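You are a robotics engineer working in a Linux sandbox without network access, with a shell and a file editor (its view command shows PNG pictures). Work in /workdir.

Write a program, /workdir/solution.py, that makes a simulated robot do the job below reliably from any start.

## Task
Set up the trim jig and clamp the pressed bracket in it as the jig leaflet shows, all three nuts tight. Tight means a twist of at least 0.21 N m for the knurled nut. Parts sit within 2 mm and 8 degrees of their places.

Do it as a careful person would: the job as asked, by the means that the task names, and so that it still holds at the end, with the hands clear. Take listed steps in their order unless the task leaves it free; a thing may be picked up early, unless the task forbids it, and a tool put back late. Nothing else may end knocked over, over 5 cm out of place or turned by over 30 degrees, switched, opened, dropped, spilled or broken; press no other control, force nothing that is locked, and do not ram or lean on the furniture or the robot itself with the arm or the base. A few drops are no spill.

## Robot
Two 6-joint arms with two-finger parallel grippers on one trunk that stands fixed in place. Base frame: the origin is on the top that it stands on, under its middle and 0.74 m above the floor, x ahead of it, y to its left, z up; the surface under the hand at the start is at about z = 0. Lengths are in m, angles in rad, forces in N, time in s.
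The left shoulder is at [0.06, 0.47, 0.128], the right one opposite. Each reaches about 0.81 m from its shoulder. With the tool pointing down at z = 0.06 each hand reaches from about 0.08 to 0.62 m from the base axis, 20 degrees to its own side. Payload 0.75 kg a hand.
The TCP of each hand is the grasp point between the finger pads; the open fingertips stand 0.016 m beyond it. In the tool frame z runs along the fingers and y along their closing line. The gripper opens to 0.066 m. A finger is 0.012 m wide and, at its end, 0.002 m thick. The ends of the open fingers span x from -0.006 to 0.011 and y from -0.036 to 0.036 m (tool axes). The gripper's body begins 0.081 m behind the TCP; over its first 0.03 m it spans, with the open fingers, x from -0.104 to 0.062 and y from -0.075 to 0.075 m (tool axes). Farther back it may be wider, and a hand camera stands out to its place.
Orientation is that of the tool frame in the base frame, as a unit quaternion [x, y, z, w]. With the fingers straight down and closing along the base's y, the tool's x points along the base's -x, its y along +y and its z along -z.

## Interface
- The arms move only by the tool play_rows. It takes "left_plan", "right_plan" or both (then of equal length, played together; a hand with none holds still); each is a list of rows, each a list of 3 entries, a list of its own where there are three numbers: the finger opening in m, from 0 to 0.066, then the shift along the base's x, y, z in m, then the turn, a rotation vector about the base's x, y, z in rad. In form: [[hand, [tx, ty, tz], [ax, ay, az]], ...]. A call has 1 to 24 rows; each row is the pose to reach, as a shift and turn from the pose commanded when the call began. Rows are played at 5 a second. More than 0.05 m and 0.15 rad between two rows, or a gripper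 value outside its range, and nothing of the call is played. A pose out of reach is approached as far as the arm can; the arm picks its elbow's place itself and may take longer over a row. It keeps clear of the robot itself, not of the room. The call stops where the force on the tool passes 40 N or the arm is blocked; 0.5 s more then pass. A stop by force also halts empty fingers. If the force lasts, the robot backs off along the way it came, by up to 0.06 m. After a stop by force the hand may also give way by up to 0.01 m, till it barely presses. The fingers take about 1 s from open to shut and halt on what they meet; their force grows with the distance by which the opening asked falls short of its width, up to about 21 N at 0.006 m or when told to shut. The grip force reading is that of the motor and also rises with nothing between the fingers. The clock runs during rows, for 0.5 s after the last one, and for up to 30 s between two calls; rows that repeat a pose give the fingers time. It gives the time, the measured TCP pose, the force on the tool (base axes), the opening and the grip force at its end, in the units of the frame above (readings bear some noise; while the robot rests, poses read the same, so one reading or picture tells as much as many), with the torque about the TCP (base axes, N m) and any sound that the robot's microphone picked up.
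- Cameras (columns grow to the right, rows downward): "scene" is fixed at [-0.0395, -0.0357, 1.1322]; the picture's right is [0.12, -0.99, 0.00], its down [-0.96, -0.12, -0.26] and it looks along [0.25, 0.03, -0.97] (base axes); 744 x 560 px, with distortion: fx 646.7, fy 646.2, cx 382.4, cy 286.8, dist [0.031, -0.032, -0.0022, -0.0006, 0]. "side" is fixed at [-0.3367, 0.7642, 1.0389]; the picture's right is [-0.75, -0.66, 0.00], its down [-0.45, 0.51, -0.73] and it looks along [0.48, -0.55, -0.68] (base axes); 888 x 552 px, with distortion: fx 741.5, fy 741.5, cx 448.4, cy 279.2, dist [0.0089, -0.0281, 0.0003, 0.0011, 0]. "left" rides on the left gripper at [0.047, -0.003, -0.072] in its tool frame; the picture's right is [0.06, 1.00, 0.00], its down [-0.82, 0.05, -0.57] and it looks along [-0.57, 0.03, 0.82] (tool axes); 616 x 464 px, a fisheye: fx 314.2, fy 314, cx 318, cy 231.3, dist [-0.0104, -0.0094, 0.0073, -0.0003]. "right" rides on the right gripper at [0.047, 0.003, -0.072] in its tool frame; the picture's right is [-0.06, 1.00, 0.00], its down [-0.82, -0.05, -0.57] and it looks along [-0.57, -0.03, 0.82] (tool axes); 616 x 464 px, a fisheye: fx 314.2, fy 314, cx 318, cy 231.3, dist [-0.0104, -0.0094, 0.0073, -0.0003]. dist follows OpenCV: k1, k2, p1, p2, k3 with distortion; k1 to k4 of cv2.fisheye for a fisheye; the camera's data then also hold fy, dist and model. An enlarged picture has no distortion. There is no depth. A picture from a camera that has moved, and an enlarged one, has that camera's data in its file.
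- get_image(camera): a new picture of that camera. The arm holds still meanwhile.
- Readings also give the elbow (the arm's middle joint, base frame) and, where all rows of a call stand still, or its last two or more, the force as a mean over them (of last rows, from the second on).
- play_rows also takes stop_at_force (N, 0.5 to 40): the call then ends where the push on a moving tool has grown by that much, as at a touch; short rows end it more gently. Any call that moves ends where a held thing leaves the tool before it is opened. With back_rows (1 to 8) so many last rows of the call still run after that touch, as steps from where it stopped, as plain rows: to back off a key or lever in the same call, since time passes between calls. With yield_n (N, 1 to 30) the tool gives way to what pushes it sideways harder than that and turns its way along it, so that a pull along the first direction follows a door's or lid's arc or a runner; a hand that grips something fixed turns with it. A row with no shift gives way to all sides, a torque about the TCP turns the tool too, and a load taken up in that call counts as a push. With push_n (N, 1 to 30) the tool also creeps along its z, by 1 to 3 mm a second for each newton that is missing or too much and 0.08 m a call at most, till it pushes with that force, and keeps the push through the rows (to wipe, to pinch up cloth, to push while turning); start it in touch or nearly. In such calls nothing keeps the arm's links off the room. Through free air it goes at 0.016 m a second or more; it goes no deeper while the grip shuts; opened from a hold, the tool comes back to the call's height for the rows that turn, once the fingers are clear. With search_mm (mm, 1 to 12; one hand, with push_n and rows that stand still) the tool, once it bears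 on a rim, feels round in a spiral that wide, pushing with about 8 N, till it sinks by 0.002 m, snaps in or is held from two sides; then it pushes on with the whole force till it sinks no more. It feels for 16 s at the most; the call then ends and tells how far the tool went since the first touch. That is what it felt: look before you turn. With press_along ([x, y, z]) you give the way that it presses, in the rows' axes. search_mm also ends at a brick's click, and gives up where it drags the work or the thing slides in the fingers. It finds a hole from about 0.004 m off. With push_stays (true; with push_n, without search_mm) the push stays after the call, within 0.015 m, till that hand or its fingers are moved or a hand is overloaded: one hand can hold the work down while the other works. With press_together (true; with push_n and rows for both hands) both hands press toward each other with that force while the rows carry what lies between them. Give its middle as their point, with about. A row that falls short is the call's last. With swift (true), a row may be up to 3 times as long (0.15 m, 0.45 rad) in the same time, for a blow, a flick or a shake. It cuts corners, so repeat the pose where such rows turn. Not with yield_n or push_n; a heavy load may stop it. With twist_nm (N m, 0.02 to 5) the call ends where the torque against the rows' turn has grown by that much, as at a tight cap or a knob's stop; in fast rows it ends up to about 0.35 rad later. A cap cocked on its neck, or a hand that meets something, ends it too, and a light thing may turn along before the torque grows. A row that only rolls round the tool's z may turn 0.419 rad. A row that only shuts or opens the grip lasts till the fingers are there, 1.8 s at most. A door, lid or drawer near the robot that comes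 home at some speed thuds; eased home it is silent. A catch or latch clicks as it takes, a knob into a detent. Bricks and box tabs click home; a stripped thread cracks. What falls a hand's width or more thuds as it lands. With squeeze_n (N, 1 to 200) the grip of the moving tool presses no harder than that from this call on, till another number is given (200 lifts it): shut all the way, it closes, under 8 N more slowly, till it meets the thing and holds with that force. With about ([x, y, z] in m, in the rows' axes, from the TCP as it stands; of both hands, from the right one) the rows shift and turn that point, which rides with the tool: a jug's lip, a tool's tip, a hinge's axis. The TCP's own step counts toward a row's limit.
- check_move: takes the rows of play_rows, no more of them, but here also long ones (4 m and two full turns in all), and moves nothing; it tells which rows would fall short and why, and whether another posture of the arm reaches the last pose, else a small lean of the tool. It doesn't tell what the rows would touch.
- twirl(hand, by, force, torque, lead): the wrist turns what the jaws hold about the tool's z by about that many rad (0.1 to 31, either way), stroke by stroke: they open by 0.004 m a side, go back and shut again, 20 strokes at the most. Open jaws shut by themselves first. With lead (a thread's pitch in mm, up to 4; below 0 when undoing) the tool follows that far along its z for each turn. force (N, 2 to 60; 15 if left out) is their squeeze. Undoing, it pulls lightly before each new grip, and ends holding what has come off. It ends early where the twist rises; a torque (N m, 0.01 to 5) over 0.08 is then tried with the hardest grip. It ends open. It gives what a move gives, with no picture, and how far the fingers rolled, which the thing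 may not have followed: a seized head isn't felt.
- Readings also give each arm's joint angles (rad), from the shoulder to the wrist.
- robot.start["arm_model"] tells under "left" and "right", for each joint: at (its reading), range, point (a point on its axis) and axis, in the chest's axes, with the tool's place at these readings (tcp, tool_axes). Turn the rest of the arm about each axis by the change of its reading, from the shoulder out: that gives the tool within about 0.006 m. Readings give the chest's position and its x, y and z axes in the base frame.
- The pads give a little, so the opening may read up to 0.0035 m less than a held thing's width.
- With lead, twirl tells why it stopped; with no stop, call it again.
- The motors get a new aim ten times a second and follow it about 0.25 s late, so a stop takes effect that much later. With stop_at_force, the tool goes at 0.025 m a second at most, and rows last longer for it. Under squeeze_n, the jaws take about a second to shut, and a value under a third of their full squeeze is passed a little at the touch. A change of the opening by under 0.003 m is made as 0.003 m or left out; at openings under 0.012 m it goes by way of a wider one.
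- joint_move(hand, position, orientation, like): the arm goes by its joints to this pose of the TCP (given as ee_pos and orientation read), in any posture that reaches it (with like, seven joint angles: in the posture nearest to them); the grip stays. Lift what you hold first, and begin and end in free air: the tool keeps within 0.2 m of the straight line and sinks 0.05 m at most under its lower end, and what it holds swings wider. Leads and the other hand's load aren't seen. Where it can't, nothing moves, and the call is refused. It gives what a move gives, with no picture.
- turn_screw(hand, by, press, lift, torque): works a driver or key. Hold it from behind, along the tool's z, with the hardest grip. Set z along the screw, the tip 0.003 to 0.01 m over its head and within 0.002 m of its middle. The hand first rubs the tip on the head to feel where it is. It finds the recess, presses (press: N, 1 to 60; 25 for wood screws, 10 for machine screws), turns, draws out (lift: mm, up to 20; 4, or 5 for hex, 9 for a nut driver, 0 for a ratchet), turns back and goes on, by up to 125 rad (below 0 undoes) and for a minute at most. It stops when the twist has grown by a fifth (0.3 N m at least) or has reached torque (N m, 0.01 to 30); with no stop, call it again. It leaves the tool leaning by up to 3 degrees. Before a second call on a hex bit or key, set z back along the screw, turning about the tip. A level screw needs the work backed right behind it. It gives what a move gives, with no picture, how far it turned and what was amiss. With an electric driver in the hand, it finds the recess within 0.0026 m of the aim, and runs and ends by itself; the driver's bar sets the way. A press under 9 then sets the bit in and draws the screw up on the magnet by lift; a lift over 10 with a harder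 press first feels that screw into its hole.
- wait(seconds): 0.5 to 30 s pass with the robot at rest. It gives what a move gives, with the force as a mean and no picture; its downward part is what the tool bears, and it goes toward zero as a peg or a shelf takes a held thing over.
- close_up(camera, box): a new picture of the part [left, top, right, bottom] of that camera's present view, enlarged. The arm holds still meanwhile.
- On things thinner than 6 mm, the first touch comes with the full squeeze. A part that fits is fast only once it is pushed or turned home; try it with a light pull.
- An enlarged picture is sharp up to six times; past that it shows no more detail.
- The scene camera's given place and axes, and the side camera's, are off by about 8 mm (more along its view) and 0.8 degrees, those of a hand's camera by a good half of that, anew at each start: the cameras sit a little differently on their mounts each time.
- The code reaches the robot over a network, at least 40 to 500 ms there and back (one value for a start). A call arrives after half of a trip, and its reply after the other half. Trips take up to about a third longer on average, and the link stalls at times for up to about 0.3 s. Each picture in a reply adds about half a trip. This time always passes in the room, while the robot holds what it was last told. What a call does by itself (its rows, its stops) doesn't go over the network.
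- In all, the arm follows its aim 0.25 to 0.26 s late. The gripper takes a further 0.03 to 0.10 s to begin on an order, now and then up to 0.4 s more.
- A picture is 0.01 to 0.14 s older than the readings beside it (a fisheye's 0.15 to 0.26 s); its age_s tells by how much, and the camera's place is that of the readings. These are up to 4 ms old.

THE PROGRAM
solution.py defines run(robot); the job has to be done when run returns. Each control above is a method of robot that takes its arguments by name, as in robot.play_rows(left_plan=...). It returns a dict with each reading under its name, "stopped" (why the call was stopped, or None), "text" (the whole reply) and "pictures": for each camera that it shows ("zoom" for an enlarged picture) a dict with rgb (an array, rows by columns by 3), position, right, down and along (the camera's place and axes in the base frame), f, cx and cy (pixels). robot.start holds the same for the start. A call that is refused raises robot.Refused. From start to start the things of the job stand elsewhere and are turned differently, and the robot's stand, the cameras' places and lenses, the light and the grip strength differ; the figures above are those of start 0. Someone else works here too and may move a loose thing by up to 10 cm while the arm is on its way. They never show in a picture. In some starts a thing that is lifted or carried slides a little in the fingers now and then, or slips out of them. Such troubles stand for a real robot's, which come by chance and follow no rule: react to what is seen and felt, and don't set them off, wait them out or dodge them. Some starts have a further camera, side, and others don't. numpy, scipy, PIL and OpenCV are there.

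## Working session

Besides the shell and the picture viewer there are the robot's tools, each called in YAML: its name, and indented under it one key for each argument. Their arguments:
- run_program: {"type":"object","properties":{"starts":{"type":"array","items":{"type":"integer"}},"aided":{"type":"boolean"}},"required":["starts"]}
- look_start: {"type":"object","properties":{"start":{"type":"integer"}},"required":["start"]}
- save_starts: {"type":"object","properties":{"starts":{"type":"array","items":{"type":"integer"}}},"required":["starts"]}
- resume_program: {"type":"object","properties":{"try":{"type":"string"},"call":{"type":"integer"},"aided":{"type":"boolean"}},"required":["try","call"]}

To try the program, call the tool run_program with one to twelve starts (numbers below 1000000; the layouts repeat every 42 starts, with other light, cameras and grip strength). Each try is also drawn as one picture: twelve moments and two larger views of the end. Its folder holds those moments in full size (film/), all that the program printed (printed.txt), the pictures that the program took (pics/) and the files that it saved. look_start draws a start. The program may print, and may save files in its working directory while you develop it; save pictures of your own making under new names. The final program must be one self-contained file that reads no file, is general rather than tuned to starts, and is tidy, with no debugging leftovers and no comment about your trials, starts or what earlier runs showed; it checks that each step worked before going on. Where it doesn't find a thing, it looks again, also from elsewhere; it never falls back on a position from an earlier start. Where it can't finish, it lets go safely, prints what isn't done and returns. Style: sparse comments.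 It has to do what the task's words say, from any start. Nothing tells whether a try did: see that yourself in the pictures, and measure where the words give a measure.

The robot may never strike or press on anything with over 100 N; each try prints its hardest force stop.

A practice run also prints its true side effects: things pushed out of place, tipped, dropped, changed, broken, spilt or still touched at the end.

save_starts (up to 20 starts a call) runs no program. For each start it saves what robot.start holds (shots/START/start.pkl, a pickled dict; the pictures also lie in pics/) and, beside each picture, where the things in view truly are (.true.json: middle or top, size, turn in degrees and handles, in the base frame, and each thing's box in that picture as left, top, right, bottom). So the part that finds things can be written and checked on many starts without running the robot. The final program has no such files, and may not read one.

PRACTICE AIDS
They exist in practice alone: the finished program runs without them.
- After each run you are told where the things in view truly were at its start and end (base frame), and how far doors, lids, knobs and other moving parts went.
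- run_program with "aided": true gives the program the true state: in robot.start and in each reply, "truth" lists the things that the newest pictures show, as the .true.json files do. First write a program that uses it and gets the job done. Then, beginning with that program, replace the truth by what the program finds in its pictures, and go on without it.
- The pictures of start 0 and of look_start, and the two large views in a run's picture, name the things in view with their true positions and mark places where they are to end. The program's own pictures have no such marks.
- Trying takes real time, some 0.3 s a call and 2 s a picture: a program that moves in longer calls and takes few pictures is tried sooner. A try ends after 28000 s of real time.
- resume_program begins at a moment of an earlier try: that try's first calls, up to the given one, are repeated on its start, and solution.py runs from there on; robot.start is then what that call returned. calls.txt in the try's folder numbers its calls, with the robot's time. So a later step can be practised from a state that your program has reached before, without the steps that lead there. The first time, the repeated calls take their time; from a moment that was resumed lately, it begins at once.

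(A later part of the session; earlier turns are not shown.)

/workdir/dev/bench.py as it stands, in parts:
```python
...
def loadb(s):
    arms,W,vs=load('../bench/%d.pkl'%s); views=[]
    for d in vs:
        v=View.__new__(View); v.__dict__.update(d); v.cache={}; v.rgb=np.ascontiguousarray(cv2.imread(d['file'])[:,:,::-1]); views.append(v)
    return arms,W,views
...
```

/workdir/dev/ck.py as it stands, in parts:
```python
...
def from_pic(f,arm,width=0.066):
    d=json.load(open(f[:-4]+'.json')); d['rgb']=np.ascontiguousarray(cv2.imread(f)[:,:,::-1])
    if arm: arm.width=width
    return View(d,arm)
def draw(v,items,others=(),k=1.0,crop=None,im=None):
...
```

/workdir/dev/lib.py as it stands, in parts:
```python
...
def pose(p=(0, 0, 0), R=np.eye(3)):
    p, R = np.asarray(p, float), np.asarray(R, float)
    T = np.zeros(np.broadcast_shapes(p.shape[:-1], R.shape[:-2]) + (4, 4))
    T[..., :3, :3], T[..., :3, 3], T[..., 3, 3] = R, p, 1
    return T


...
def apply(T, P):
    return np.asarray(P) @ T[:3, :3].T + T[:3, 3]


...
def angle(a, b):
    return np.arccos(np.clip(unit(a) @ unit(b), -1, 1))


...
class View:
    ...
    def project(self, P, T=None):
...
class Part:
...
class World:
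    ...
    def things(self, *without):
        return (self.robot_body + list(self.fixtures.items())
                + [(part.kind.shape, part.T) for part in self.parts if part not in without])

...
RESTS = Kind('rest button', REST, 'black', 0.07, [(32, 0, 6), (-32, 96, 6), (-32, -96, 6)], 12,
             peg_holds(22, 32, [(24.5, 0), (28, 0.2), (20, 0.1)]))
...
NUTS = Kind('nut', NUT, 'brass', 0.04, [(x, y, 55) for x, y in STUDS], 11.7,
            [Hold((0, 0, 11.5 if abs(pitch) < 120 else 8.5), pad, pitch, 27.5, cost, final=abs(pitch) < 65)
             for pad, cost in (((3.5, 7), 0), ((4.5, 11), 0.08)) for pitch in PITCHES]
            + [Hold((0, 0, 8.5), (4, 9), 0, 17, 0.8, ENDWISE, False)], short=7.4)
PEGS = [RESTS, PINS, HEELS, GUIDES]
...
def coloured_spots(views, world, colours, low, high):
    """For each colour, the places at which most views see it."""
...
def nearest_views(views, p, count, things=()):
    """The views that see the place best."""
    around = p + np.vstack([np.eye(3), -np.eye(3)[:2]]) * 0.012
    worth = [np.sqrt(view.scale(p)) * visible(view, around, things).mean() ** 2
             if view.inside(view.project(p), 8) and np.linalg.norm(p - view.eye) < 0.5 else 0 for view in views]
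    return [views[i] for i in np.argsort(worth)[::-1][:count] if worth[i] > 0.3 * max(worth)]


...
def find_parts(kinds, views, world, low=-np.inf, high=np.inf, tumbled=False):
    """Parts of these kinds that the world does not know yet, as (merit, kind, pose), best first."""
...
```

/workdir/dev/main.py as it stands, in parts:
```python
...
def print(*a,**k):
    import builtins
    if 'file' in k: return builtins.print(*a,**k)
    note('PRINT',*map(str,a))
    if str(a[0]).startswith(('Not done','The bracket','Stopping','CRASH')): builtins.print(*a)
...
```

View /workdir/runs/053_start232/film.png

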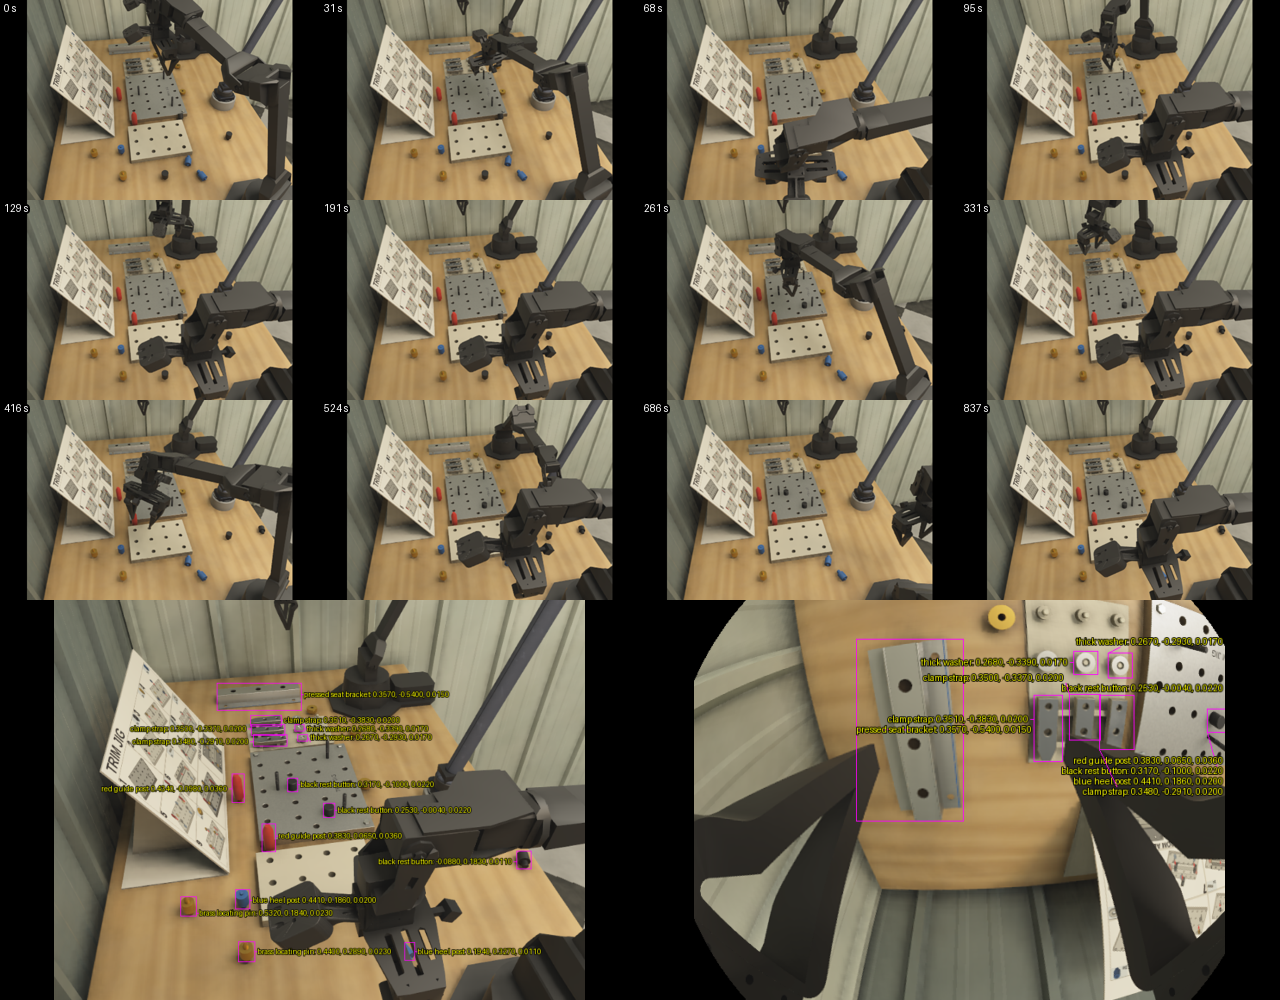

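```bash
cd /workdir; cat src/40_world.py src/50_plan.py
```

```text
# ---------------------------------------------------------------- the room, and moving in it

FAR = 0.025
TABLE = np.array([(-0.38, -0.592), (0.385, 0.58)])  # from the plate's middle; walls stand at the right and beyond


def shell(low, high, step):
    """Points on the faces of a box."""
    grid = np.stack(np.meshgrid(*(np.linspace(a, b, int(np.ceil((b - a) / step)) + 1) for a, b in zip(low, high))), -1)
    grid = grid.reshape(-1, len(low))
    return grid[(np.isclose(grid, low) | np.isclose(grid, high)).any(1)]


def finger_points():
    points = []
    for z in np.array([16, 13, 10, 6, 1, -5, -12, -20, -29, -39, -50, -62, -74]) * MM:
        x0, x1, y0, y1 = (np.interp(z, FINGER[:, 0], column) for column in FINGER.T[1:])
        step = 3.5 * MM + (16 * MM - z) / 9
        points.append(np.c_[(ring := shell((x0, y0), (x1, y1), step)), np.full(len(ring), z)])
    return np.vstack(points)


FINGER_POINTS = finger_points()
BODY_POINTS = np.vstack([shell((-36, -75, -108), (36, 75, -78), 15), shell((-110, -26, -138), (-36, 26, -93), 15),
                         shell((36, -18, -95), (63, 18, -71), 13)]) * MM


def hand_points(opening):
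    """Points on the hand in the tool frame, and the room that each needs beyond what a fingertip needs."""
    finger = FINGER_POINTS + Y * opening / 2
    points = np.vstack([finger, finger * (1, -1, 1), BODY_POINTS])
    return points, np.clip(-0.07 * points[:, 2], 0, 6 * MM)


class Part:
    def __init__(self, kind, T):
        self.kind, self.T, self.seat = kind, T, None
        self.snug, self.twists = False, []

    @property
    def middle(self):
        return apply(self.T, self.kind.shape.middle)


class World:
    """What is known to stand where."""

    def __init__(self, arms):
        self.robot_body = [(MAST, pose())] + [(SHOULDER, pose(arm.base * (1, 1, 0))) for arm in arms]
        self.fixtures = {PLATE: np.eye(4)}
        self.parts = []

    @property
    def plate(self):
        return self.fixtures[PLATE]

    @property
    def table(self):
        return self.plate[:2, 3] + TABLE

    def loose(self, kind=None):
        return [part for part in self.parts if part.seat is None and kind in (None, part.kind)]

    def missing(self, kind):
        return len(kind.seats) - sum(part.kind is kind for part in self.parts)

    def knows(self, part):
        """Whether the part lies within a known one, or is a known one seen a little off."""
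        return any(other.kind.shape.distance(apply(inv(other.T), [part.middle]))[0] < MM
                   or (other.kind is part.kind and np.linalg.norm(other.middle - part.middle) < 9 * MM)
                   for other in self.parts)

    def free_seats(self, kind):
        taken = [part.seat for part in self.parts if part.kind is kind]
        return {i: self.plate @ T for i, T in enumerate(kind.seats) if i not in taken}

    def note_seat(self, part):
        """Notes in which seat the part sits, if in any. A nut counts as seated once it is on its stud."""
        kind, part.seat = part.kind, None
        marks = kind.shape.box * (0, 0, 1) if kind.round else kind.skin
        for i, seat in self.free_seats(kind).items():
            for T in seat @ kind.symmetries[::24 if kind.round else 1]:
                off = apply(part.T, marks) - apply(T, marks)
                rise = off[:, 2] - (np.clip(off[0, 2], 0, kind.short) if kind is NUTS else 0)
                if np.linalg.norm(off[:, :2], axis=1).max() < 2.8 * MM and np.abs(rise - 0.4 * MM).max() < 2 * MM:
                    part.seat, part.T = i, shifted(seat, (off[0, 2] - rise[0]) * Z)
                    return

    def without(self, *parts):
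        world = copy(self)
        world.parts = [other for other in self.parts if other not in parts]
        return world

    def things(self, *without):
        return (self.robot_body + list(self.fixtures.items())
                + [(part.kind.shape, part.T) for part in self.parts if part not in without])

    def gaps(self, P, *without):
        """Distance from each point to the nearest thing, cut off at FAR."""
        (_, right), (beyond, _) = self.table
        gap = np.minimum(np.minimum(P[..., 2], FAR), np.minimum(P[..., 1] - right, beyond - P[..., 0]))
        low, high = (f(P.reshape(-1, 3), 0) for f in (np.min, np.max))
        for shape, T in self.things(*without):
            middle, half = apply(T, shape.middle), np.abs(T[:3, :3]) @ (shape.box[1] - shape.middle) + FAR
            if (middle + half < low).any() or (middle - half > high).any():
                continue
            near = P[..., 2] < middle[2] + half[2]
            for k in (0, 1):
                near &= np.abs(P[..., k] - middle[k]) < half[k]
            if near.any():
                gap[near] = np.minimum(gap[near], shape.distance(apply(inv(T), P[near]), FAR))
        return gap

    def room(self, arm, q, opening, *without, load=None):
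        """The least clearance of the arm, and of points that it carries, at each set of joint angles."""
        upper, fore, tool = arm.links(np.atleast_2d(q))
        points, need = hand_points(opening)
        if load is not None:
            points, need = np.vstack([points, load]), np.r_[need, np.zeros(len(load))]
        P = points @ np.swapaxes(tool[:, :3, :3], 1, 2) + tool[:, None, :3, 3]
        gap = np.minimum(self.gaps(P, *without), SHOULDER_GUARD.distance(P - arm.base * (1, 1, 0), FAR))
        gap = np.where(gap < FAR, gap - need, FAR).min(1)
        links = np.concatenate([T[:, None, :3, 3] + T[:, None, :3, 2] * along[:, None] for T, along in
                                ((tool, np.linspace(-0.13, -0.22, 5)), (fore, np.linspace(0, FOREARM, 11)),
                                 (upper, np.array([UPPER])))], 1)
        ball = np.vstack([np.eye(3), -np.eye(3)]) * 0.03
        wide = self.gaps(links[:, :, None] + ball, *without).min((1, 2))
        return np.minimum(gap, np.where(wide < FAR, wide - 0.012, FAR))


def resampled(path):
    """Joint angles along a path of waypoints, close enough together to check for collisions."""
    out = []
    for a, b in zip(path, path[1:]):
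        sweep = np.abs(b - a) @ np.array([0.55, 0.55, 0.45, 0.25, 0.25, 0.12])
        out.append(np.linspace(a, b, int(sweep / 0.015) + 2))
    return np.vstack(out)


def raised(arm, q, rise):
    """Joint angles with the hand higher up, and drawn in where the reach asks for it."""
    T = arm.fk(q)
    inward = unit((arm.base - T[:3, 3]) * (1, 1, 0))
    options, margin = arm.ik(shifted(T, rise * Z + np.linspace(0, rise, 6)[:, None] * inward))
    return options[(margin > 0).argmax()] if (margin > 0).any() else None


def route(world, arm, start, goal, opening, *without, load=None):
    """Waypoints from start to goal with the most room, or None."""
    ends = world.room(arm, np.array([start, goal]), opening, *without, load=load)
    high = lambda q: np.r_[q[0], arm.ik(pose(arm.base * (1, 1, 0) + (0.27, 0, 0.26), DOWN))[0][1:5], q[5]]
    best = (-np.inf, None)
    for level, home in ((0, 0), (0.11, 0), (0.14, 0), (0.18, 0), (0.23, 0), (0.18, 1), (0.23, 1)):
        a, b = (raised(arm, q, max(level - arm.fk(q)[2, 3], 0)) if level else q for q in (start, goal))
        if a is None or b is None:
            continue
        path = [start, a] + [high(a), high(b)] * home + [b, goal]
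        points = resampled(path)
        tcp = arm.fk(points)[:, :3, 3]
        wanted = np.minimum(0.018, np.minimum(*(end + 0.25 * np.linalg.norm(tcp - tcp[i], axis=1) - 3 * MM
                                                for end, i in zip(ends, (0, -1)))))
        room = world.room(arm, points, opening, *without, load=load)
        spare = (room - wanted).min()
        if spare > best[0] and room.min() > min(ends.min(), 4 * MM) - 2 * MM:
            best = spare, [q for q, before in zip(path[1:], path) if np.abs(q - before).max() > 1e-3] or [goal]
        if best[0] >= 0:
            break
    return best[1]


def view_poses(arm, point, distance, steepness, headings):
    """Tool poses from which the camera sees the point, clear of the fingers, from these directions."""
    R = spin(2, headings) @ spin(1, steepness + 0.38 - np.pi / 2) @ DOWN
    sight = spin(2, headings) @ np.array([np.cos(steepness), 0, -np.sin(steepness)])
    return pose(point - distance * sight - R @ arm.mount[:3, 3], R)
# ---------------------------------------------------------------- planning how a part gets to its seat

LIFT = 0.045
GAPES = (15 * MM, 7 * MM)
FINGERTIP = np.array([(x, 0, FINGER[-1, 0]) for x in FINGER[-1, 1:3]])


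class Place:
    """A pose for a part. One on a fixture is reached by sliding down over the depth."""

    def __init__(self, T, cost=0.0, fixture=None, depth=0.0, seat=None):
        self.T, self.cost, self.fixture, self.depth, self.seat = T, cost, fixture, depth, seat


class Stance:
    """How an arm holds a part at a place."""

    def __init__(self, arm, hold, place, symmetry, opening):
        self.arm, self.hold, self.place, self.symmetry, self.opening = arm, hold, place, symmetry, opening
        self.tool = place.T @ symmetry @ hold.G


def way_in(T):
    """The direction from which open fingers come to pose(s) T: as nearly from above as they can."""
    return unit(Z - T[..., 2:3, 1] * T[..., :3, 1])


def reach_costs(arm, T, mass):
    """The cost of working at tool poses T, as far as the arm alone goes."""
    margin = np.minimum(arm.ik(T)[1], arm.ik(shifted(T, LIFT * way_in(T)))[1] + 0.03)
    tilt = np.arccos(np.clip(-T[..., 2, 2], -1, 1))
    burden = 50 * mass ** 2 * ramp(np.linalg.norm(T[..., :2, 3] - arm.base[:2], axis=-1), 0.52, 0.6)
    cost = 0.3 * tilt ** 2 + 0.5 * ramp(margin, 0.25, 0) ** 2 + np.abs(T[..., 2, 1]) + burden
    return np.where((margin > 0) & (tilt < 1.15) & (np.abs(T[..., 2, 1]) < 0.6), cost, np.inf)


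def room_costs(world, arm, T, width, *without):
    """The cost of the narrowness at tool poses T and above them, and the best opening for each."""
    poses = shifted(T[:, None], np.array([0, 0.3, 1])[:, None] * LIFT * way_in(T)[:, None])
    q = arm.ik(poses)[0].reshape(-1, 6)
    costs, openings = np.full(len(T), np.inf), np.zeros(len(T))
    shut = world.room(arm, q[::3], width, *without)
    for gape, extra in zip(GAPES, (0, 0.25)):
        if costs.min() > extra + 0.1:
            opening = min(width + gape, OPEN)
            room = np.minimum(shut, world.room(arm, q, opening, *without).reshape(len(T), -1).min(1))
            cost = np.where(room > 0.6 * MM, extra + 0.8 * ramp(room, 0.009, 0) ** 2 + ramp(room, 0.003, 0), np.inf)
            openings[cost < costs], costs = opening, np.minimum(cost, costs)
    return costs, openings


def is_free(world, part, T, margin):
    """Whether the other loose parts leave room for the part at pose T and above it."""
    P = apply(T, part.kind.skin) + np.arange(0.003, LIFT, 0.007)[:, None, None] * Z
    return all(other.kind.shape.distance(apply(inv(other.T), P)).min() > margin for other in world.parts
               if other is not part and other.seat is None and np.linalg.norm(other.middle - T[:3, 3]) < 0.25)


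def seats_for(world, kind):
    """The places at which parts of this kind are still to be let go."""
    return [Place(shifted(T, kind.short * Z), 0, PLATE, kind.depth - kind.short, i) for i, T in world.free_seats(kind).items()]


def table_spots(world, part, count):
    """Free spots on the table: spread out, roomy and near the middle."""
    P = level_grid((0.13, -0.4), (0.52, 0.45), 0.0, 0.01).reshape(-1, 3)
    reach = np.linalg.norm((part.kind.skin - part.kind.centre)[:, :2], axis=1).max()
    around = np.vstack([circle(0, 0, 12, r / MM, 12)[:, :3] for r in np.linspace(0.01, reach + 0.028, 4)])
    room = world.gaps(P[:, None] + around, part).min(1)
    worth = np.where(room > 3 * MM, room * 10 - np.abs(P[:, 1] - 0.01), -np.inf)
    spots = []
    while len(spots) < count and worth.max() > -np.inf:
        spots.append(P[worth.argmax()])
        worth[np.linalg.norm(P - spots[-1], axis=1) < 0.06 + 0.025 * len(spots)] = -np.inf
    return spots


def stopovers(world, part):
    """Places where the part can be set down and taken anew."""
    kind, places = part.kind, []
    if kind in PEGS:
        wanted = [tuple(np.round(T[:2, 3] / MM)) for peg in PEGS for T in peg.seats]
        holes = [(PLATE, at(*xy, 6), 0.3) for xy in HOLES if xy not in wanted]
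        holes += [(RACK, at(*xy, 7), 0.1) for xy in RACK_HOLES if RACK in world.fixtures]
        places += [Place(world.fixtures[fixture] @ T, cost, fixture, kind.depth) for fixture, T, cost in holes]
    for p in table_spots(world, part, 6):
        if part.T[2, 2] < -0.9 and kind in (RESTS, NUTS):
            places.append(Place(pose(p + kind.shape.box[1, 2] * Z, spin(0, np.pi)), 0.3))
        for yaw in np.arange(8) * np.pi / 4:
            if kind not in PEGS and (yaw == 0 or not kind.round):
                places.append(Place(flat(*p[:2], yaw), 0.1))
            if kind in PEGS or kind is NUTS:
                R = spin(2, yaw) @ spin(1, np.pi / 2)
                places.append(Place(pose(p + kind.shape.box[1, 0] * Z - R @ kind.centre, R), 0.6))
    return [place for place in places if is_free(world, part, place.T, 4 * MM)]


def pushing_poses(part, d):
    """Poses of shut fingers that can push a part along d: behind it, or with a corner pressed on its hole or rim."""
    skin, centre = apply(part.T, part.kind.skin), apply(part.T, part.kind.centre)
    lane = skin[np.abs((skin - centre) @ np.cross(Z, d)) < 6 * MM] - centre
    rear = lane[lane @ d < (lane @ d).min() + 2 * MM]
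    behind = centre + ((rear @ d).min() - 6.5 * MM) * d + max(rear[:, 2].max() - 7 * MM, lane[:, 2].min() + 2 * MM) * Z
    hole = np.r_[part.T[:2, 3], skin[:, 2].max() - 3 * MM]
    spots = [hole - 1.5 * MM * d] + [hole + 9 * MM * d + 2 * MM * Z] * (part.kind is WASHERS)
    for R in spin(2, np.arctan2(d[1], d[0]) + np.array([0.5, -0.5]) * np.pi):
        for lean in (0 * X, 0.3 * X, -0.3 * X, 0.3 * Y, -0.3 * Y):
            yield False, pose(behind, R @ turn(lean) @ DOWN) @ pose(-FINGERTIP.mean(0))
        if part.kind in (STRAPS, WASHERS, NUTS) and abs(part.T[2, 2]) > 0.9:
            for spot, side, lean in product(spots, (0, 0.4, -0.4), (0.5, -0.5, 0.25, -0.25)):
                yield True, pose(spot, R @ spin(0, side) @ spin(1, lean) @ DOWN) @ pose(-FINGERTIP[int(lean < 0)])


def shove_by(world, arms, part, move):
    """An arm and two poses of its shut fingers between which they push a part by so much, or None."""
    skin, others = apply(part.T, part.kind.skin) + 2 * MM * Z, world.without(part)
    if others.gaps(skin + np.linspace(0, move, 5)[:, None]).min() < min(others.gaps(skin).min(), 0) - MM:
        return None
    way = np.vstack([LIFT * Z, 0.3 * LIFT * Z, np.linspace(0, move + 4 * MM * unit(move), 5)])
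    for (hooked, start), arm in product(sorted(pushing_poses(part, unit(move)), key=lambda p: p[0]), arms):
        q, margin = arm.ik(shifted(start, way + 1.2 * MM * Z))
        if margin.min() > 0.05 and others.room(arm, q, 0).min() > MM and (hooked or world.room(arm, q[:3], 0).min() > MM):
            return arm, *shifted(start, way[[2, -1]] - hooked * 4 * MM * Z)
    return None


def plan_shove(world, arms, part):
    """A shove after which the part can be picked, or else one that topples it or brings it further into the open."""
    others = world.without(part)
    face = part.T[:3, 2] * (part.kind in (STRAPS, WASHERS) and abs(part.T[2, 2]) < 0.5)
    foot = np.r_[part.middle[:2], apply(part.T, part.kind.skin)[:, 2].min()]
    around = np.array([np.vstack([circle(0, 0, z, r, 16)[:, :3] for r in (8, 18, 26, 34)]) for z in range(8, 70, 8)]) + foot

    def worth(move):
        openness = np.clip(others.gaps(around + move).min(0), 0, 6 * MM).mean()
        return openness + 0.1 * min(abs(move @ face), 0.02) - 0.01 * np.linalg.norm(move)

    moves = [length * spin(2, a) @ X for length in (0.01, 0.02, 0.035, 0.055) for a in np.arange(24) * np.pi / 12]
    shoves = ((move, shove) for move in sorted(moves, key=worth, reverse=True) if (shove := shove_by(world, arms, part, move)))
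    fallback, spots = None, stopovers(world, part)
    for move, shove in islice(shoves, 10):
        if plan(others, arms, Part(part.kind, shifted(part.T, move)), spots)[1]:
            return shove
        if not fallback and worth(move) > worth(0 * X):
            fallback = shove
    return fallback


def plan(world, arms, part, goals, stops=(), held=None, shunned=()):
    """The cheapest transfers, as pairs of stances, that bring a part to one of the goals, and their cost.

    held is the arm and hold where the part is in a hand already. Collisions are checked only where it matters."""
    kind = part.kind
    goals = [goal for goal in goals if is_free(world, part, goal.T, 1.5 * MM)]
    if not goals or not (held or is_free(world, part, part.T, -1.5 * MM)):
        return np.inf, None
    places = [Place(part.T), *stops, *goals]
    holds = ([held[1]] if held else []) + kind.holds
    grips = [(arm, hold) for arm in arms for hold in holds]
    tools = np.array([place.T for place in places])[:, None, None] @ kind.symmetries @ np.array([h.G for h in holds])[:, None]
    costs = np.concatenate([reach_costs(arm, tools, kind.mass) for arm in arms], 1)
    for i, place in enumerate(places):
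        if place.seat is not None:
            costs[i, [not hold.final for _, hold in grips]] = np.inf
    for arm, T in shunned:
        alike = np.abs(tools - T).max((-2, -1)) < 0.3
        alike &= np.linalg.norm(tools[..., :3, 3] - T[:3, 3], axis=-1) < 0.012
        costs[:, arms.index(arm) * len(holds):][:, :len(holds)] += 0.7 * alike
    checked = {}
    if held:
        costs[0] = np.inf
        costs[0, grips.index(held), 0], checked[0, grips.index(held)] = 0, np.zeros(len(kind.symmetries))
    fixed = np.array([hold.cost + 1 for _, hold in grips])
    extra = np.array([place.cost for place in places])
    while True:
        least = costs.min(2)
        ways = least[:, None] + least[None] + fixed
        step = ways.min(2) + extra
        step[len(places) - len(goals):] = step[:, 0] = np.inf
        total, paths = step[0], [[0, i] for i in range(len(places))]
        for _ in range(3 * bool(stops)):
            via = (total[:, None] + step).argmin(0)
            longer = total[via] + step[via, np.arange(len(places))]
            paths = [paths[v] + [i] if longer[i] < total[i] else paths[i] for i, v in enumerate(via)]
            total = np.minimum(total, longer)
        goal = len(places) - len(goals) + total[-len(goals):].argmin()
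        if total[goal] == np.inf:
            return np.inf, None
        used = [(i, ways[a, b].argmin()) for a, b in zip(paths[goal], paths[goal][1:]) for i in (a, b)]
        unchecked = [key for key in used if key not in checked]
        if not unchecked:
            break
        for i, g in unchecked[:1] + [key for key in unchecked[1:] if key[0] == goal]:
            (arm, hold), possible = grips[g], np.isfinite(costs[i, g])
            checked[i, g] = np.zeros(len(possible))
            narrow, checked[i, g][possible] = room_costs(world, arm, tools[i, g % len(holds), possible], hold.width, part)
            costs[i, g, possible] += narrow
    stances = [Stance(*grips[g], places[i], kind.symmetries[k := costs[i, g].argmin()], checked[i, g][k]) for i, g in used]
    return total[goal], list(zip(stances[::2], stances[1::2]))
```

```bash
cd /workdir; cat dev/replay.py dev/mkbench.py; cat src/20_view.py src/35_colour.py; grep -n "get_image" runs/053_start232/calls.txt | awk '{printf "%s:%s ", $1,$2}' | cut -c1-3000
```

```text
from ck import *
import resource
def pic(f):
    d=json.load(open(f[:-4]+'.json')); d['rgb']=np.ascontiguousarray(cv2.imread(f)[:,:,::-1]); return d
class R:
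    Refused=KeyError
    def __init__(s,start,files): s.start,s.files=start,files
    def get_image(s,camera):
        f=s.files.pop(0); assert camera in f,(camera,f); return {'pictures':{camera:pic(f)}}
def rss(): return round(resource.getrusage(0).ru_maxrss/1e3)
def replay(run,s):
    files=[f for f in sorted(glob.glob(run+'/pics/*.png'),key=lambda f:int(f.split('/')[-1].split('_')[0])) if '/000_' not in f]
    robot=R(pickle.load(open('../shots/%d/start.pkl'%s,'rb')),files)
    Arm.sync=lambda s,q:None
    class J(Job):
        def travel(s,arm,q,opening=None,held=None,load=None): arm.width=0.066
    job=J(robot); return job,job.calibrate()
if __name__=='__main__':
    import sys
    lib.note=lambda *a:print(*a)
    print(rss()); job,views=replay(sys.argv[1],int(sys.argv[2])); W=job.world; print(len(views),rss(),job.robot.files[0])
    find_fixtures(views,W); print(rss())
    F=find_parts([BRACKETS],views,W,high=W.plate[:2,3]+(1,-0.15)); print(rss()); W.parts.append(Part(BRACKETS,F[0][2]))
    for m,k,T in find_parts(PEGS+[NUTS],views,W): print(k.name,round(m,2),apply(T,k.shape.middle)/MM,round(np.degrees(angle(T[:3,2],Z))))
    print(rss())
    for v in views: v.cache={}
    save_state('/tmp/r%s.pkl'%sys.argv[2],(job.arms[0].tints,))
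from replay import *
import sys,os
lib.note=lambda *a:0
_pic=pic
for run in sys.argv[1:]:
    s=int(run.split('start')[1])
    try:
        files=[f for f in sorted(glob.glob(run+'/pics/*.png'),key=lambda f:int(f.split('/')[-1].split('_')[0])) if '/000_' not in f]
        job,views=replay(run,s); W=job.world
        find_fixtures(views,W)
        F=find_parts([BRACKETS],views,W,high=W.plate[:2,3]+(1,-0.15)); W.parts.append(Part(BRACKETS,F[0][2]))
        for a in job.arms: a.robot=None; a.reply=None
        vs=[dict({k:x for k,x in v.__dict__.items() if k not in('cache','rgb')},file=f) for v,f in zip(views,files[1:])]
        save_state('../bench/%d.pkl'%s,(job.arms,W,vs))
        print(s,len(views),'bracket %.2f'%F[0][0],len(W.fixtures),flush=True)
    except Exception as e: print(s,'ERR',repr(e)[:100],flush=True)
# ---------------------------------------------------------------- pictures

def given_pose(picture):
    return pose(picture['position'], np.column_stack([picture[k] for k in ('right', 'down', 'along')]))


class View:
    """A picture with its camera's pose. For a hand's camera the pose follows the arm's calibration."""

    def __init__(self, picture, arm=None):
        self.rgb, self.arm = picture['rgb'], arm
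        self.size = np.array(self.rgb.shape[1::-1])
        self.f = np.array([picture['f'], picture.get('fy', picture['f'])])
        self.centre = np.array([picture['cx'], picture['cy']])
        self.model, self.dist = picture.get('model'), picture.get('dist')
        self.T = given_pose(picture)
        self.cache = {}
        if arm:
            self.reading, self.width = arm.plain_ik(self.T @ inv(arm.nominal_mount))[0], arm.width
            self.update()

    def update(self):
        self.tool = self.arm.fk(self.reading + self.arm.offsets)
        self.T = self.tool @ self.arm.mount

    @property
    def eye(self):
        return self.T[:3, 3]

    def project(self, P, T=None):
        T = self.T if T is None else T
        C = (np.asarray(P) - T[:3, 3]) @ T[:3, :3]
        if self.model == 'fisheye':
            r = np.maximum(np.hypot(C[..., 0], C[..., 1]), 1e-9)
            a = np.minimum(np.arctan2(r, C[..., 2]), 1.5)
            k, s = self.dist, a * a
            xy = C[..., :2] * (a * (1 + s * (k[0] + s * (k[1] + s * (k[2] + s * k[3])))) / r)[..., None]
        else:
            xy = C[..., :2] / np.maximum(C[..., 2:], 1e-4)
            if self.model:
                k1, k2, p1, p2, k3 = self.dist
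                x, y, s = xy[..., 0], xy[..., 1], np.minimum((xy ** 2).sum(-1), 1.2)
                g = 1 + s * (k1 + s * (k2 + s * k3))
                xy = np.stack([x * g + 2 * p1 * x * y + p2 * (s + 2 * x * x),
                               y * g + 2 * p2 * x * y + p1 * (s + 2 * y * y)], -1)
        return xy * self.f + self.centre

    def rays(self, uv):
        uv = np.asarray(uv, float).reshape(-1, 1, 2)
        K = np.array([[self.f[0], 0, self.centre[0]], [0, self.f[1], self.centre[1]], [0, 0, 1]])
        undistort = cv2.fisheye.undistortPoints if self.model == 'fisheye' else cv2.undistortPoints
        xy = undistort(uv, K, np.array(self.dist, float) if self.model else None).reshape(-1, 2)
        return unit(np.c_[xy, np.ones(len(xy))]) @ self.T[:3, :3].T

    def inside(self, uv, margin=2):
        ok = ((uv >= margin) & (uv <= self.size - 1 - margin)).all(-1)
        if self.model == 'fisheye':
            ok &= np.linalg.norm((uv - self.centre) / self.f, axis=-1) < 1.02
        return ok

    def scale(self, p):
        """Pixels per metre at point p."""
        return self.f[0] / np.linalg.norm(p - self.eye)

    def grey(self):
        return cv2.GaussianBlur(self.rgb.astype(np.float32).mean(2), (0, 0), 0.6)

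    @lru_cache(8)
    def smooth(self):
        return cv2.log(cv2.GaussianBlur(self.rgb.astype(np.float32), (0, 0), 0.8) + 25)

    def grain(self):
        """The usual step between near pixels where there is no edge."""
        if 'grain' not in self.cache:
            image = self.smooth()[::3]
            steps = np.linalg.norm(image[:, 2:] - image[:, :-2], axis=2)
            self.cache['grain'] = max(float(np.median(steps[steps > 3e-4])), 0.006)
        return self.cache['grain']


def sample(image, uv):
    """Bilinear samples of an image at pixel places of shape (n, m, 2)."""
    return cv2.remap(image, np.asarray(uv, np.float32), None, cv2.INTER_LINEAR, borderMode=cv2.BORDER_REPLICATE)


def disc(n):
    return cv2.getStructuringElement(cv2.MORPH_ELLIPSE, (int(n) | 1, int(n) | 1))


def level_grid(low, high, z, cell):
    """Points on the level z; rows run along x, columns along y."""
    xs, ys = (np.arange(a, b, cell) for a, b in zip(low, high))
    return np.stack(np.broadcast_arrays(xs[:, None], ys[None], z), -1)


def best_match(score, points, low, cell, yaws):
    """The place and yaw at which the given plane points collect the highest mean score."""
    pad = int(np.linalg.norm(points[:, :2], axis=1).max() / cell) + 2
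    padded = np.pad(score, pad)
    best = (-np.inf, None)
    for yaw in yaws:
        total = np.zeros_like(score)
        for i, j in np.round(points @ spin(2, yaw)[:2].T / cell).astype(int) + pad:
            total += padded[i:i + score.shape[0], j:j + score.shape[1]]
        if total.max() > best[0]:
            best = total.max(), flat(*(np.array(np.unravel_index(total.argmax(), total.shape)) * cell + low), yaw)
    return best[1]
# ---------------------------------------------------------------- colours

def ramp(x, low, high):
    return np.clip((x - low) / (high - low), 0, 1)


def tones(view):
    """Brightness, redness and blueness of each pixel, as logarithms."""
    L = np.log(cv2.GaussianBlur(view.rgb.astype(np.float32), (0, 0), 0.8) + 8)
    return np.dstack([L.mean(2), L[..., 0] - L[..., 1], L[..., 2] - L[..., 1]])


def free_pixels(view):
    """1 where the picture shows neither the hand's own fingers nor the lens's rim."""
    if 'free' not in view.cache:
        uv = np.stack(np.meshgrid(*(np.arange(3, n, 6.0) for n in view.size)), -1)
        free = visible(view, view.eye + 0.2 * view.rays(uv), []).reshape(uv.shape[:2]).astype(np.uint8)
        view.cache['free'] = cv2.resize(cv2.erode(free, disc(3)), tuple(view.size.tolist()))
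    return view.cache['free']


def learn_tints(arm, views, plate):
    """Notes how the grey plate and the wooden table look to this hand's camera."""
    grid = np.stack(np.meshgrid(np.linspace(-1, 1, 12), np.linspace(-1, 1, 12), 1.0), -1).reshape(-1, 3)
    on_plate = apply(plate, grid * (0.1, 0.13, PLATE_TOP))
    on_table = grid * (0.25, 0.14, 0) + (0.36, 0.42 * arm.side, 0)
    grey, wood = (np.vstack([sample(tones(v), v.project(P[ok])[None])[0] for v in views if (ok := visible(v, P, [])).any()])
                  for P in (on_plate, on_table))
    arm.tints = np.median(grey, 0), np.median(wood[wood[:, 2] < np.percentile(wood[:, 2], 40)], 0)


def colouredness(view, colour, uv):
    """How much the pixels have this colour, from -1 to 1; 0 where it cannot be told. Jet is black without shaded wood."""
    if colour not in view.cache:
        grey, wood = view.arm.tints
        light, red, blue = np.moveaxis(tones(view) - grey * np.float32((0, 1, 1)), -1, 0)
        wooden = blue / (wood - grey)[2]
        reddish, bluish = ramp(red + 0.4 * blue, 0.22, 0.42), ramp(blue - red, 0.08, 0.28)
        if colour == 'red':
            chance = reddish
        elif colour == 'blue':
            chance = bluish
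        elif colour == 'brass':
            chance = np.maximum(ramp(wooden, 1.15, 1.5) * (1 - reddish), ramp(wood[0] - light, -0.35, -0.5) / 2)
        else:
            size = int(min(0.04 * view.f[0] / view.eye[2], 400))
            around = cv2.morphologyEx(np.ascontiguousarray(light), cv2.MORPH_CLOSE, np.ones((size, size), np.uint8))
            chance = ramp(around - light - 0.55 * np.maximum(wooden, 0), 0.15, 0.42) * (1 - reddish) * (1 - bluish)
            if colour == 'jet':
                chance *= 1 - 0.6 * ramp(wooden, 0.2, 0.6)
        view.cache[colour] = ((2 * chance - 1) * free_pixels(view) * 127 + 127.5).astype(np.uint8)
    return sample(view.cache[colour], uv) / np.float32(127) - 1
3:3:4.6 5:5:9.8 7:7:14.2 9:9:20.0 11:11:24.6 13:13:30.8 15:15:34.5 17:17:38.9 19:19:43.0 21:21:45.9 23:23:48.9 25:25:54.0 27:27:57.5 29:29:60.4 31:31:63.5 33:33:68.2 35:35:71.2 37:37:74.2 39:39:77.4 42:42:84.8 44:44:89.0 46:46:94.9 48:48:99.4 51:51:106.7 53:53:110.5 55:55:114.7 57:57:118.8 59:59:121.8 61:61:124.7 63:63:129.8 65:65:133.3 67:67:136.4 69:69:141.2 71:71:144.1 73:73:147.0 75:75:149.9 77:77:155.1 79:79:158.2 112:112:263.3 114:114:267.8 116:116:272.5 118:118:277.0 121:121:287.3 123:123:290.2 125:125:293.1 127:127:298.2 129:129:301.8 131:131:304.7 133:133:307.8 135:135:312.8 137:137:315.9 139:139:318.8 141:141:321.7 144:144:331.0 146:146:333.9 148:148:336.8 150:150:341.9 152:152:345.4 154:154:348.3 156:156:351.4 158:158:356.4 160:160:359.2 162:162:362.4 164:164:365.5 166:166:370.6 168:168:373.8 170:170:379.4 172:172:383.9 174:174:388.6 176:176:393.2 179:179:407.2 182:182:416.2 184:184:419.1 186:186:423.9 188:188:427.4 190:190:430.3 192:192:433.4 194:194:438.1 196:196:441.2 198:198:444.4 200:200:447.5 203:203:456.8 205:205:459.7 207:207:464.4 209:209:468.6 211:211:471.7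 213:213:476.4 215:215:479.5 217:217:482.4 219:219:485.5 221:221:490.6 223:223:493.7 225:225:499.3 227:227:503.9 229:229:508.6 231:231:513.1 249:249:559.1 251:251:562.0 253:253:564.9 255:255:570.0 257:257:573.5 259:259:576.4 261:261:579.5 263:263:584.4 265:265:587.5 267:267:590.7 269:269:593.8 272:272:603.2 274:274:606.1 276:276:609.0 278:278:614.1 280:280:617.7 282:282:620.6 284:284:623.7 286:286:628.4 288:288:631.5 290:290:634.5 292:292:637.6 294:294:642.8 296:296:645.9 298:298:651.5 300:300:656.0 302:302:660.8 304:304:665.3 309:309:686.7 311:311:691.9 313:313:696.4 315:315:701.6 317:317:709.5 319:319:712.4 321:321:717.2 323:323:720.7 325:325:723.6 327:327:726.7 329:329:731.4 331:331:734.3 333:333:737.4 335:335:740.4 338:338:749.8 340:340:752.7 342:342:757.4 344:344:761.5 346:346:764.7 348:348:769.4 350:350:772.5 352:352:775.6 354:354:778.6 356:356:783.7 358:358:786.8 360:360:792.4 362:362:797.0 364:364:801.7 366:366:806.2 370:370:822.7 373:373:831.1 
```

save_starts:
  starts: [232,237,246,252]

```text
shots/232: start.pkl, pics/000_scene.true.json, pics/000_right.true.json, pics/000_left.true.json, pics/000_side.true.json
shots/237: start.pkl, pics/000_scene.true.json, pics/000_right.true.json, pics/000_left.true.json, pics/000_side.true.json
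shots/246: start.pkl, pics/000_scene.true.json, pics/000_right.true.json, pics/000_left.true.json, pics/000_side.true.json
shots/252: start.pkl, pics/000_scene.true.json, pics/000_right.true.json, pics/000_left.true.json, pics/000_side.true.json
```

```bash
cd /workdir/dev; python3 mkbench.py ../runs/053_start232 ../runs/053_start237 ../runs/053_start246; cat > t24.py <<'E'
from bench import *
def later(run,arms):
    calls=[int(l.split()[0]) for l in open(run+'/calls.txt') if 'get_image' in l]
    fs=[f for f in sorted(glob.glob(run+'/pics/*.png'),key=lambda f:int(f.split('/')[-1].split('_')[0])) if '/000_' not in f and 'zoom' not in f]
    assert len(fs)==len(calls),(len(fs),len(calls))
    return dict(zip(calls,fs))
def get(L,arms,a,b): return [from_pic(f,arms['right' in f]) for c,f in L.items() if a<=c<=b]
if __name__=='__main__':
    arms,W,views=loadb(232); L=later('../runs/053_start232',arms); print(W.table)
    p=np.array([-0.088,0.183,0.011]); rows=[]
    for a,b in ((121,176),(179,231),(249,304),(309,315),(317,373)):
        vs=get(L,arms,a,b); nv=nearest_views(vs,p,7,W.things())
        print(a,b,len(vs),len(nv),[round(float(np.linalg.norm(v.eye-p)),2) for v in nv])
        for m,k,T in find_parts([RESTS],vs,W,p[:2]-0.1,p[:2]+0.1)[:2]: print('   ',round(m,2),apply(T,k.centre)*1e3,np.degrees(angle(T[:3,2],Z)).round())
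        row=[draw(v,[],(),2,(p,80)) for v in nv]; row+=[np.zeros((160,160,3),np.uint8)]*(7-len(row)); rows.append(np.hstack(row))
    cv2.imwrite('../v/t24.png',np.vstack(rows))
E
python3 t24.py
```

```text
232 37 bracket 1.37 4
237 32 bracket 1.20 4
246 36 bracket 1.28 4
[[-0.09 -0.69]
 [ 0.67  0.48]]
121 176 28 2 [0.38, 0.44]
    1.28 [-84.97 177.68  11.05] 90.0
    0.06 [-76.33 150.85  82.17] 179.0
179 231 26 1 [0.35]
249 304 28 2 [0.38, 0.43]
    1.11 [-84.14 177.78  11.  ] 90.0
    0.06 [-80.52 152.37  78.73] 179.0
309 315 4 1 [0.35]
317 373 27 1 [0.35]
```

View /workdir/v/t24.png

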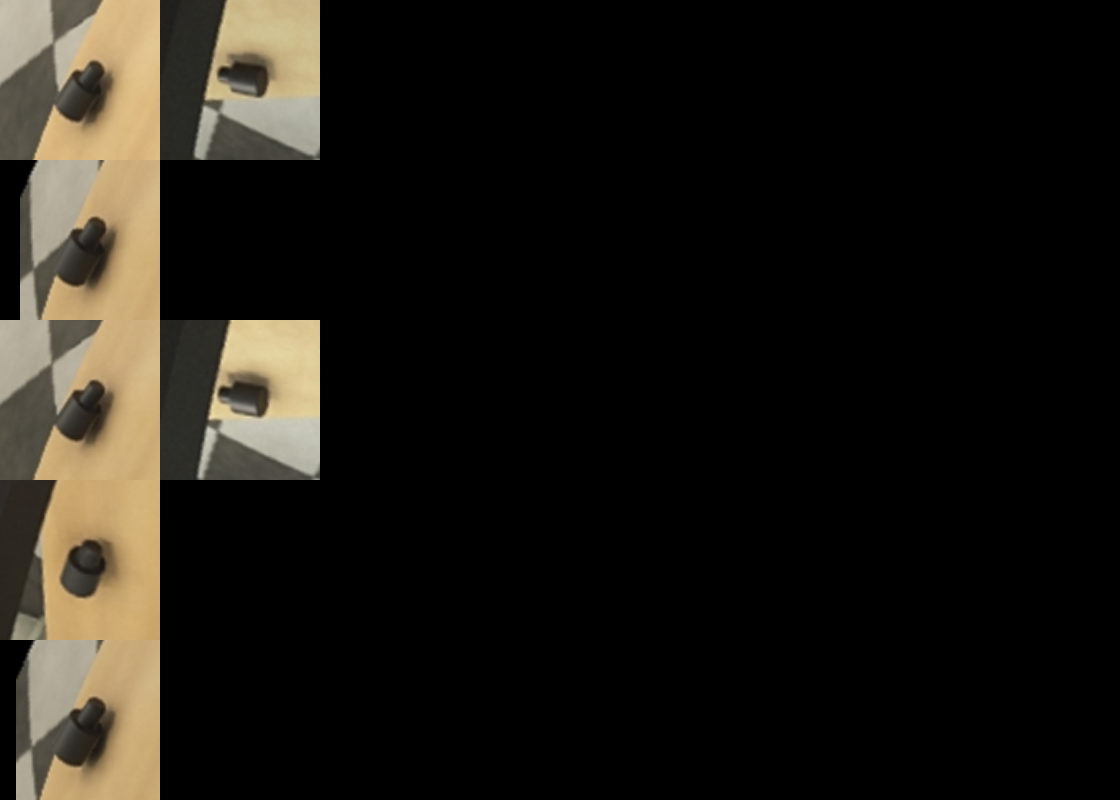

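```bash
cd /workdir/dev; cat > t25.py <<'E'
from t24 import *
arms,W,views=loadb(232); L=later('../runs/053_start232',arms)
for m,k,T in find_parts(PEGS+[NUTS],views,W):
    if m>1.1 and k is not RESTS: W.parts.append(Part(k,T))
W.parts.append(Part(RESTS,pose((0.05,0.192,0))))
for a,b in ((121,176),(249,307)):
    vs=get(L,arms,a,b)
    print([tuple((p*1e3).round()) for p in coloured_spots(vs,W,['black'],*W.table)['black']].__str__().replace('np.float64',''))
    for m,k,T in find_parts([RESTS],vs,W)[:4]: print('   ',round(m,2),apply(T,k.centre)*1e3,np.degrees(angle(T[:3,2],Z)).round())
for v in get(L,arms,304,317): print(v.arm.name,v.eye*1e3,v.T[:3,2], v.project(np.array([-0.085,0.178,0.011])))
ims=[cv2.resize(bgr(v),None,fx=.5,fy=.5) for v in get(L,arms,309,315)]
cv2.imwrite('../v/t25.png',np.hstack(ims))
E
python3 t25.py; sed -n 300,312p ../runs/053_start232/calls.txt
```

```text
[((255.0), (-6.0), (27.0)), ((-85.0), (18.0), (53.0)), ((-93.0), (-70.0), (64.0)), ((-93.0), (90.0), (53.0)), ((-25.0), (198.0), (64.0)), ((-85.0), (146.0), (76.0)), ((-93.0), (70.0), (53.0)), ((-77.0), (70.0), (64.0)), ((655.0), (306.0), (43.0)), ((631.0), (-606.0), (64.0)), ((651.0), (-338.0), (43.0)), ((647.0), (-390.0), (53.0))]
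    1.45 [255.68  -6.43  28.73] 0.0
    0.94 [ 658.6  -335.37   37.88] 88.0
    0.85 [666.55 301.36  33.6 ] 90.0
    0.07 [-76.45 151.    82.09] 179.0
[((319.0), (-102.0), (27.0)), ((255.0), (-6.0), (27.0)), ((-93.0), (22.0), (53.0)), ((-81.0), (-78.0), (64.0)), ((-69.0), (18.0), (64.0)), ((-93.0), (94.0), (53.0)), ((-25.0), (198.0), (64.0)), ((643.0), (-394.0), (53.0)), ((27.0), (378.0), (76.0)), ((-93.0), (70.0), (53.0)), ((-89.0), (150.0), (76.0)), ((623.0), (-602.0), (76.0))]
    1.47 [ 319.48 -102.32   28.83] 0.0
    1.45 [255.65  -6.57  28.95] 0.0
    0.97 [ 11.17 393.44  68.43] 79.0
    0.06 [-78.44 151.59  80.41] 179.0
right [408.02 -80.82 216.87] [-0.68 -0.08 -0.73] [138.46 341.97]
left [ 33.98 300.03 240.86] [-0.2   0.64 -0.74] [520.4  -62.48]
left [ 22.66 398.15 269.28] [-0.28 -0.09 -0.96] [489.85 295.6 ]
left [  6.59 406.91 266.6 ] [ 0.09 -0.28 -0.96] [179.06 340.68]
left [-88.87 382.18 241.51] [ 0.66  0.12 -0.74] [72.07 10.78]
left [378.2  189.82 220.71] [-0.2  -0.27 -0.94] [ 68.53 391.57]
300 656.0 s get_image
301 660.4 s play_rows
302 660.8 s get_image
303 665.0 s play_rows
304 665.3 s get_image
305 675.8 s play_rows
306 677.4 s play_rows
307 683.1 s play_rows
308 686.3 s play_rows
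309 686.7 s get_image
310 691.6 s play_rows
311 691.9 s get_image
312 696.1 s play_rows
```

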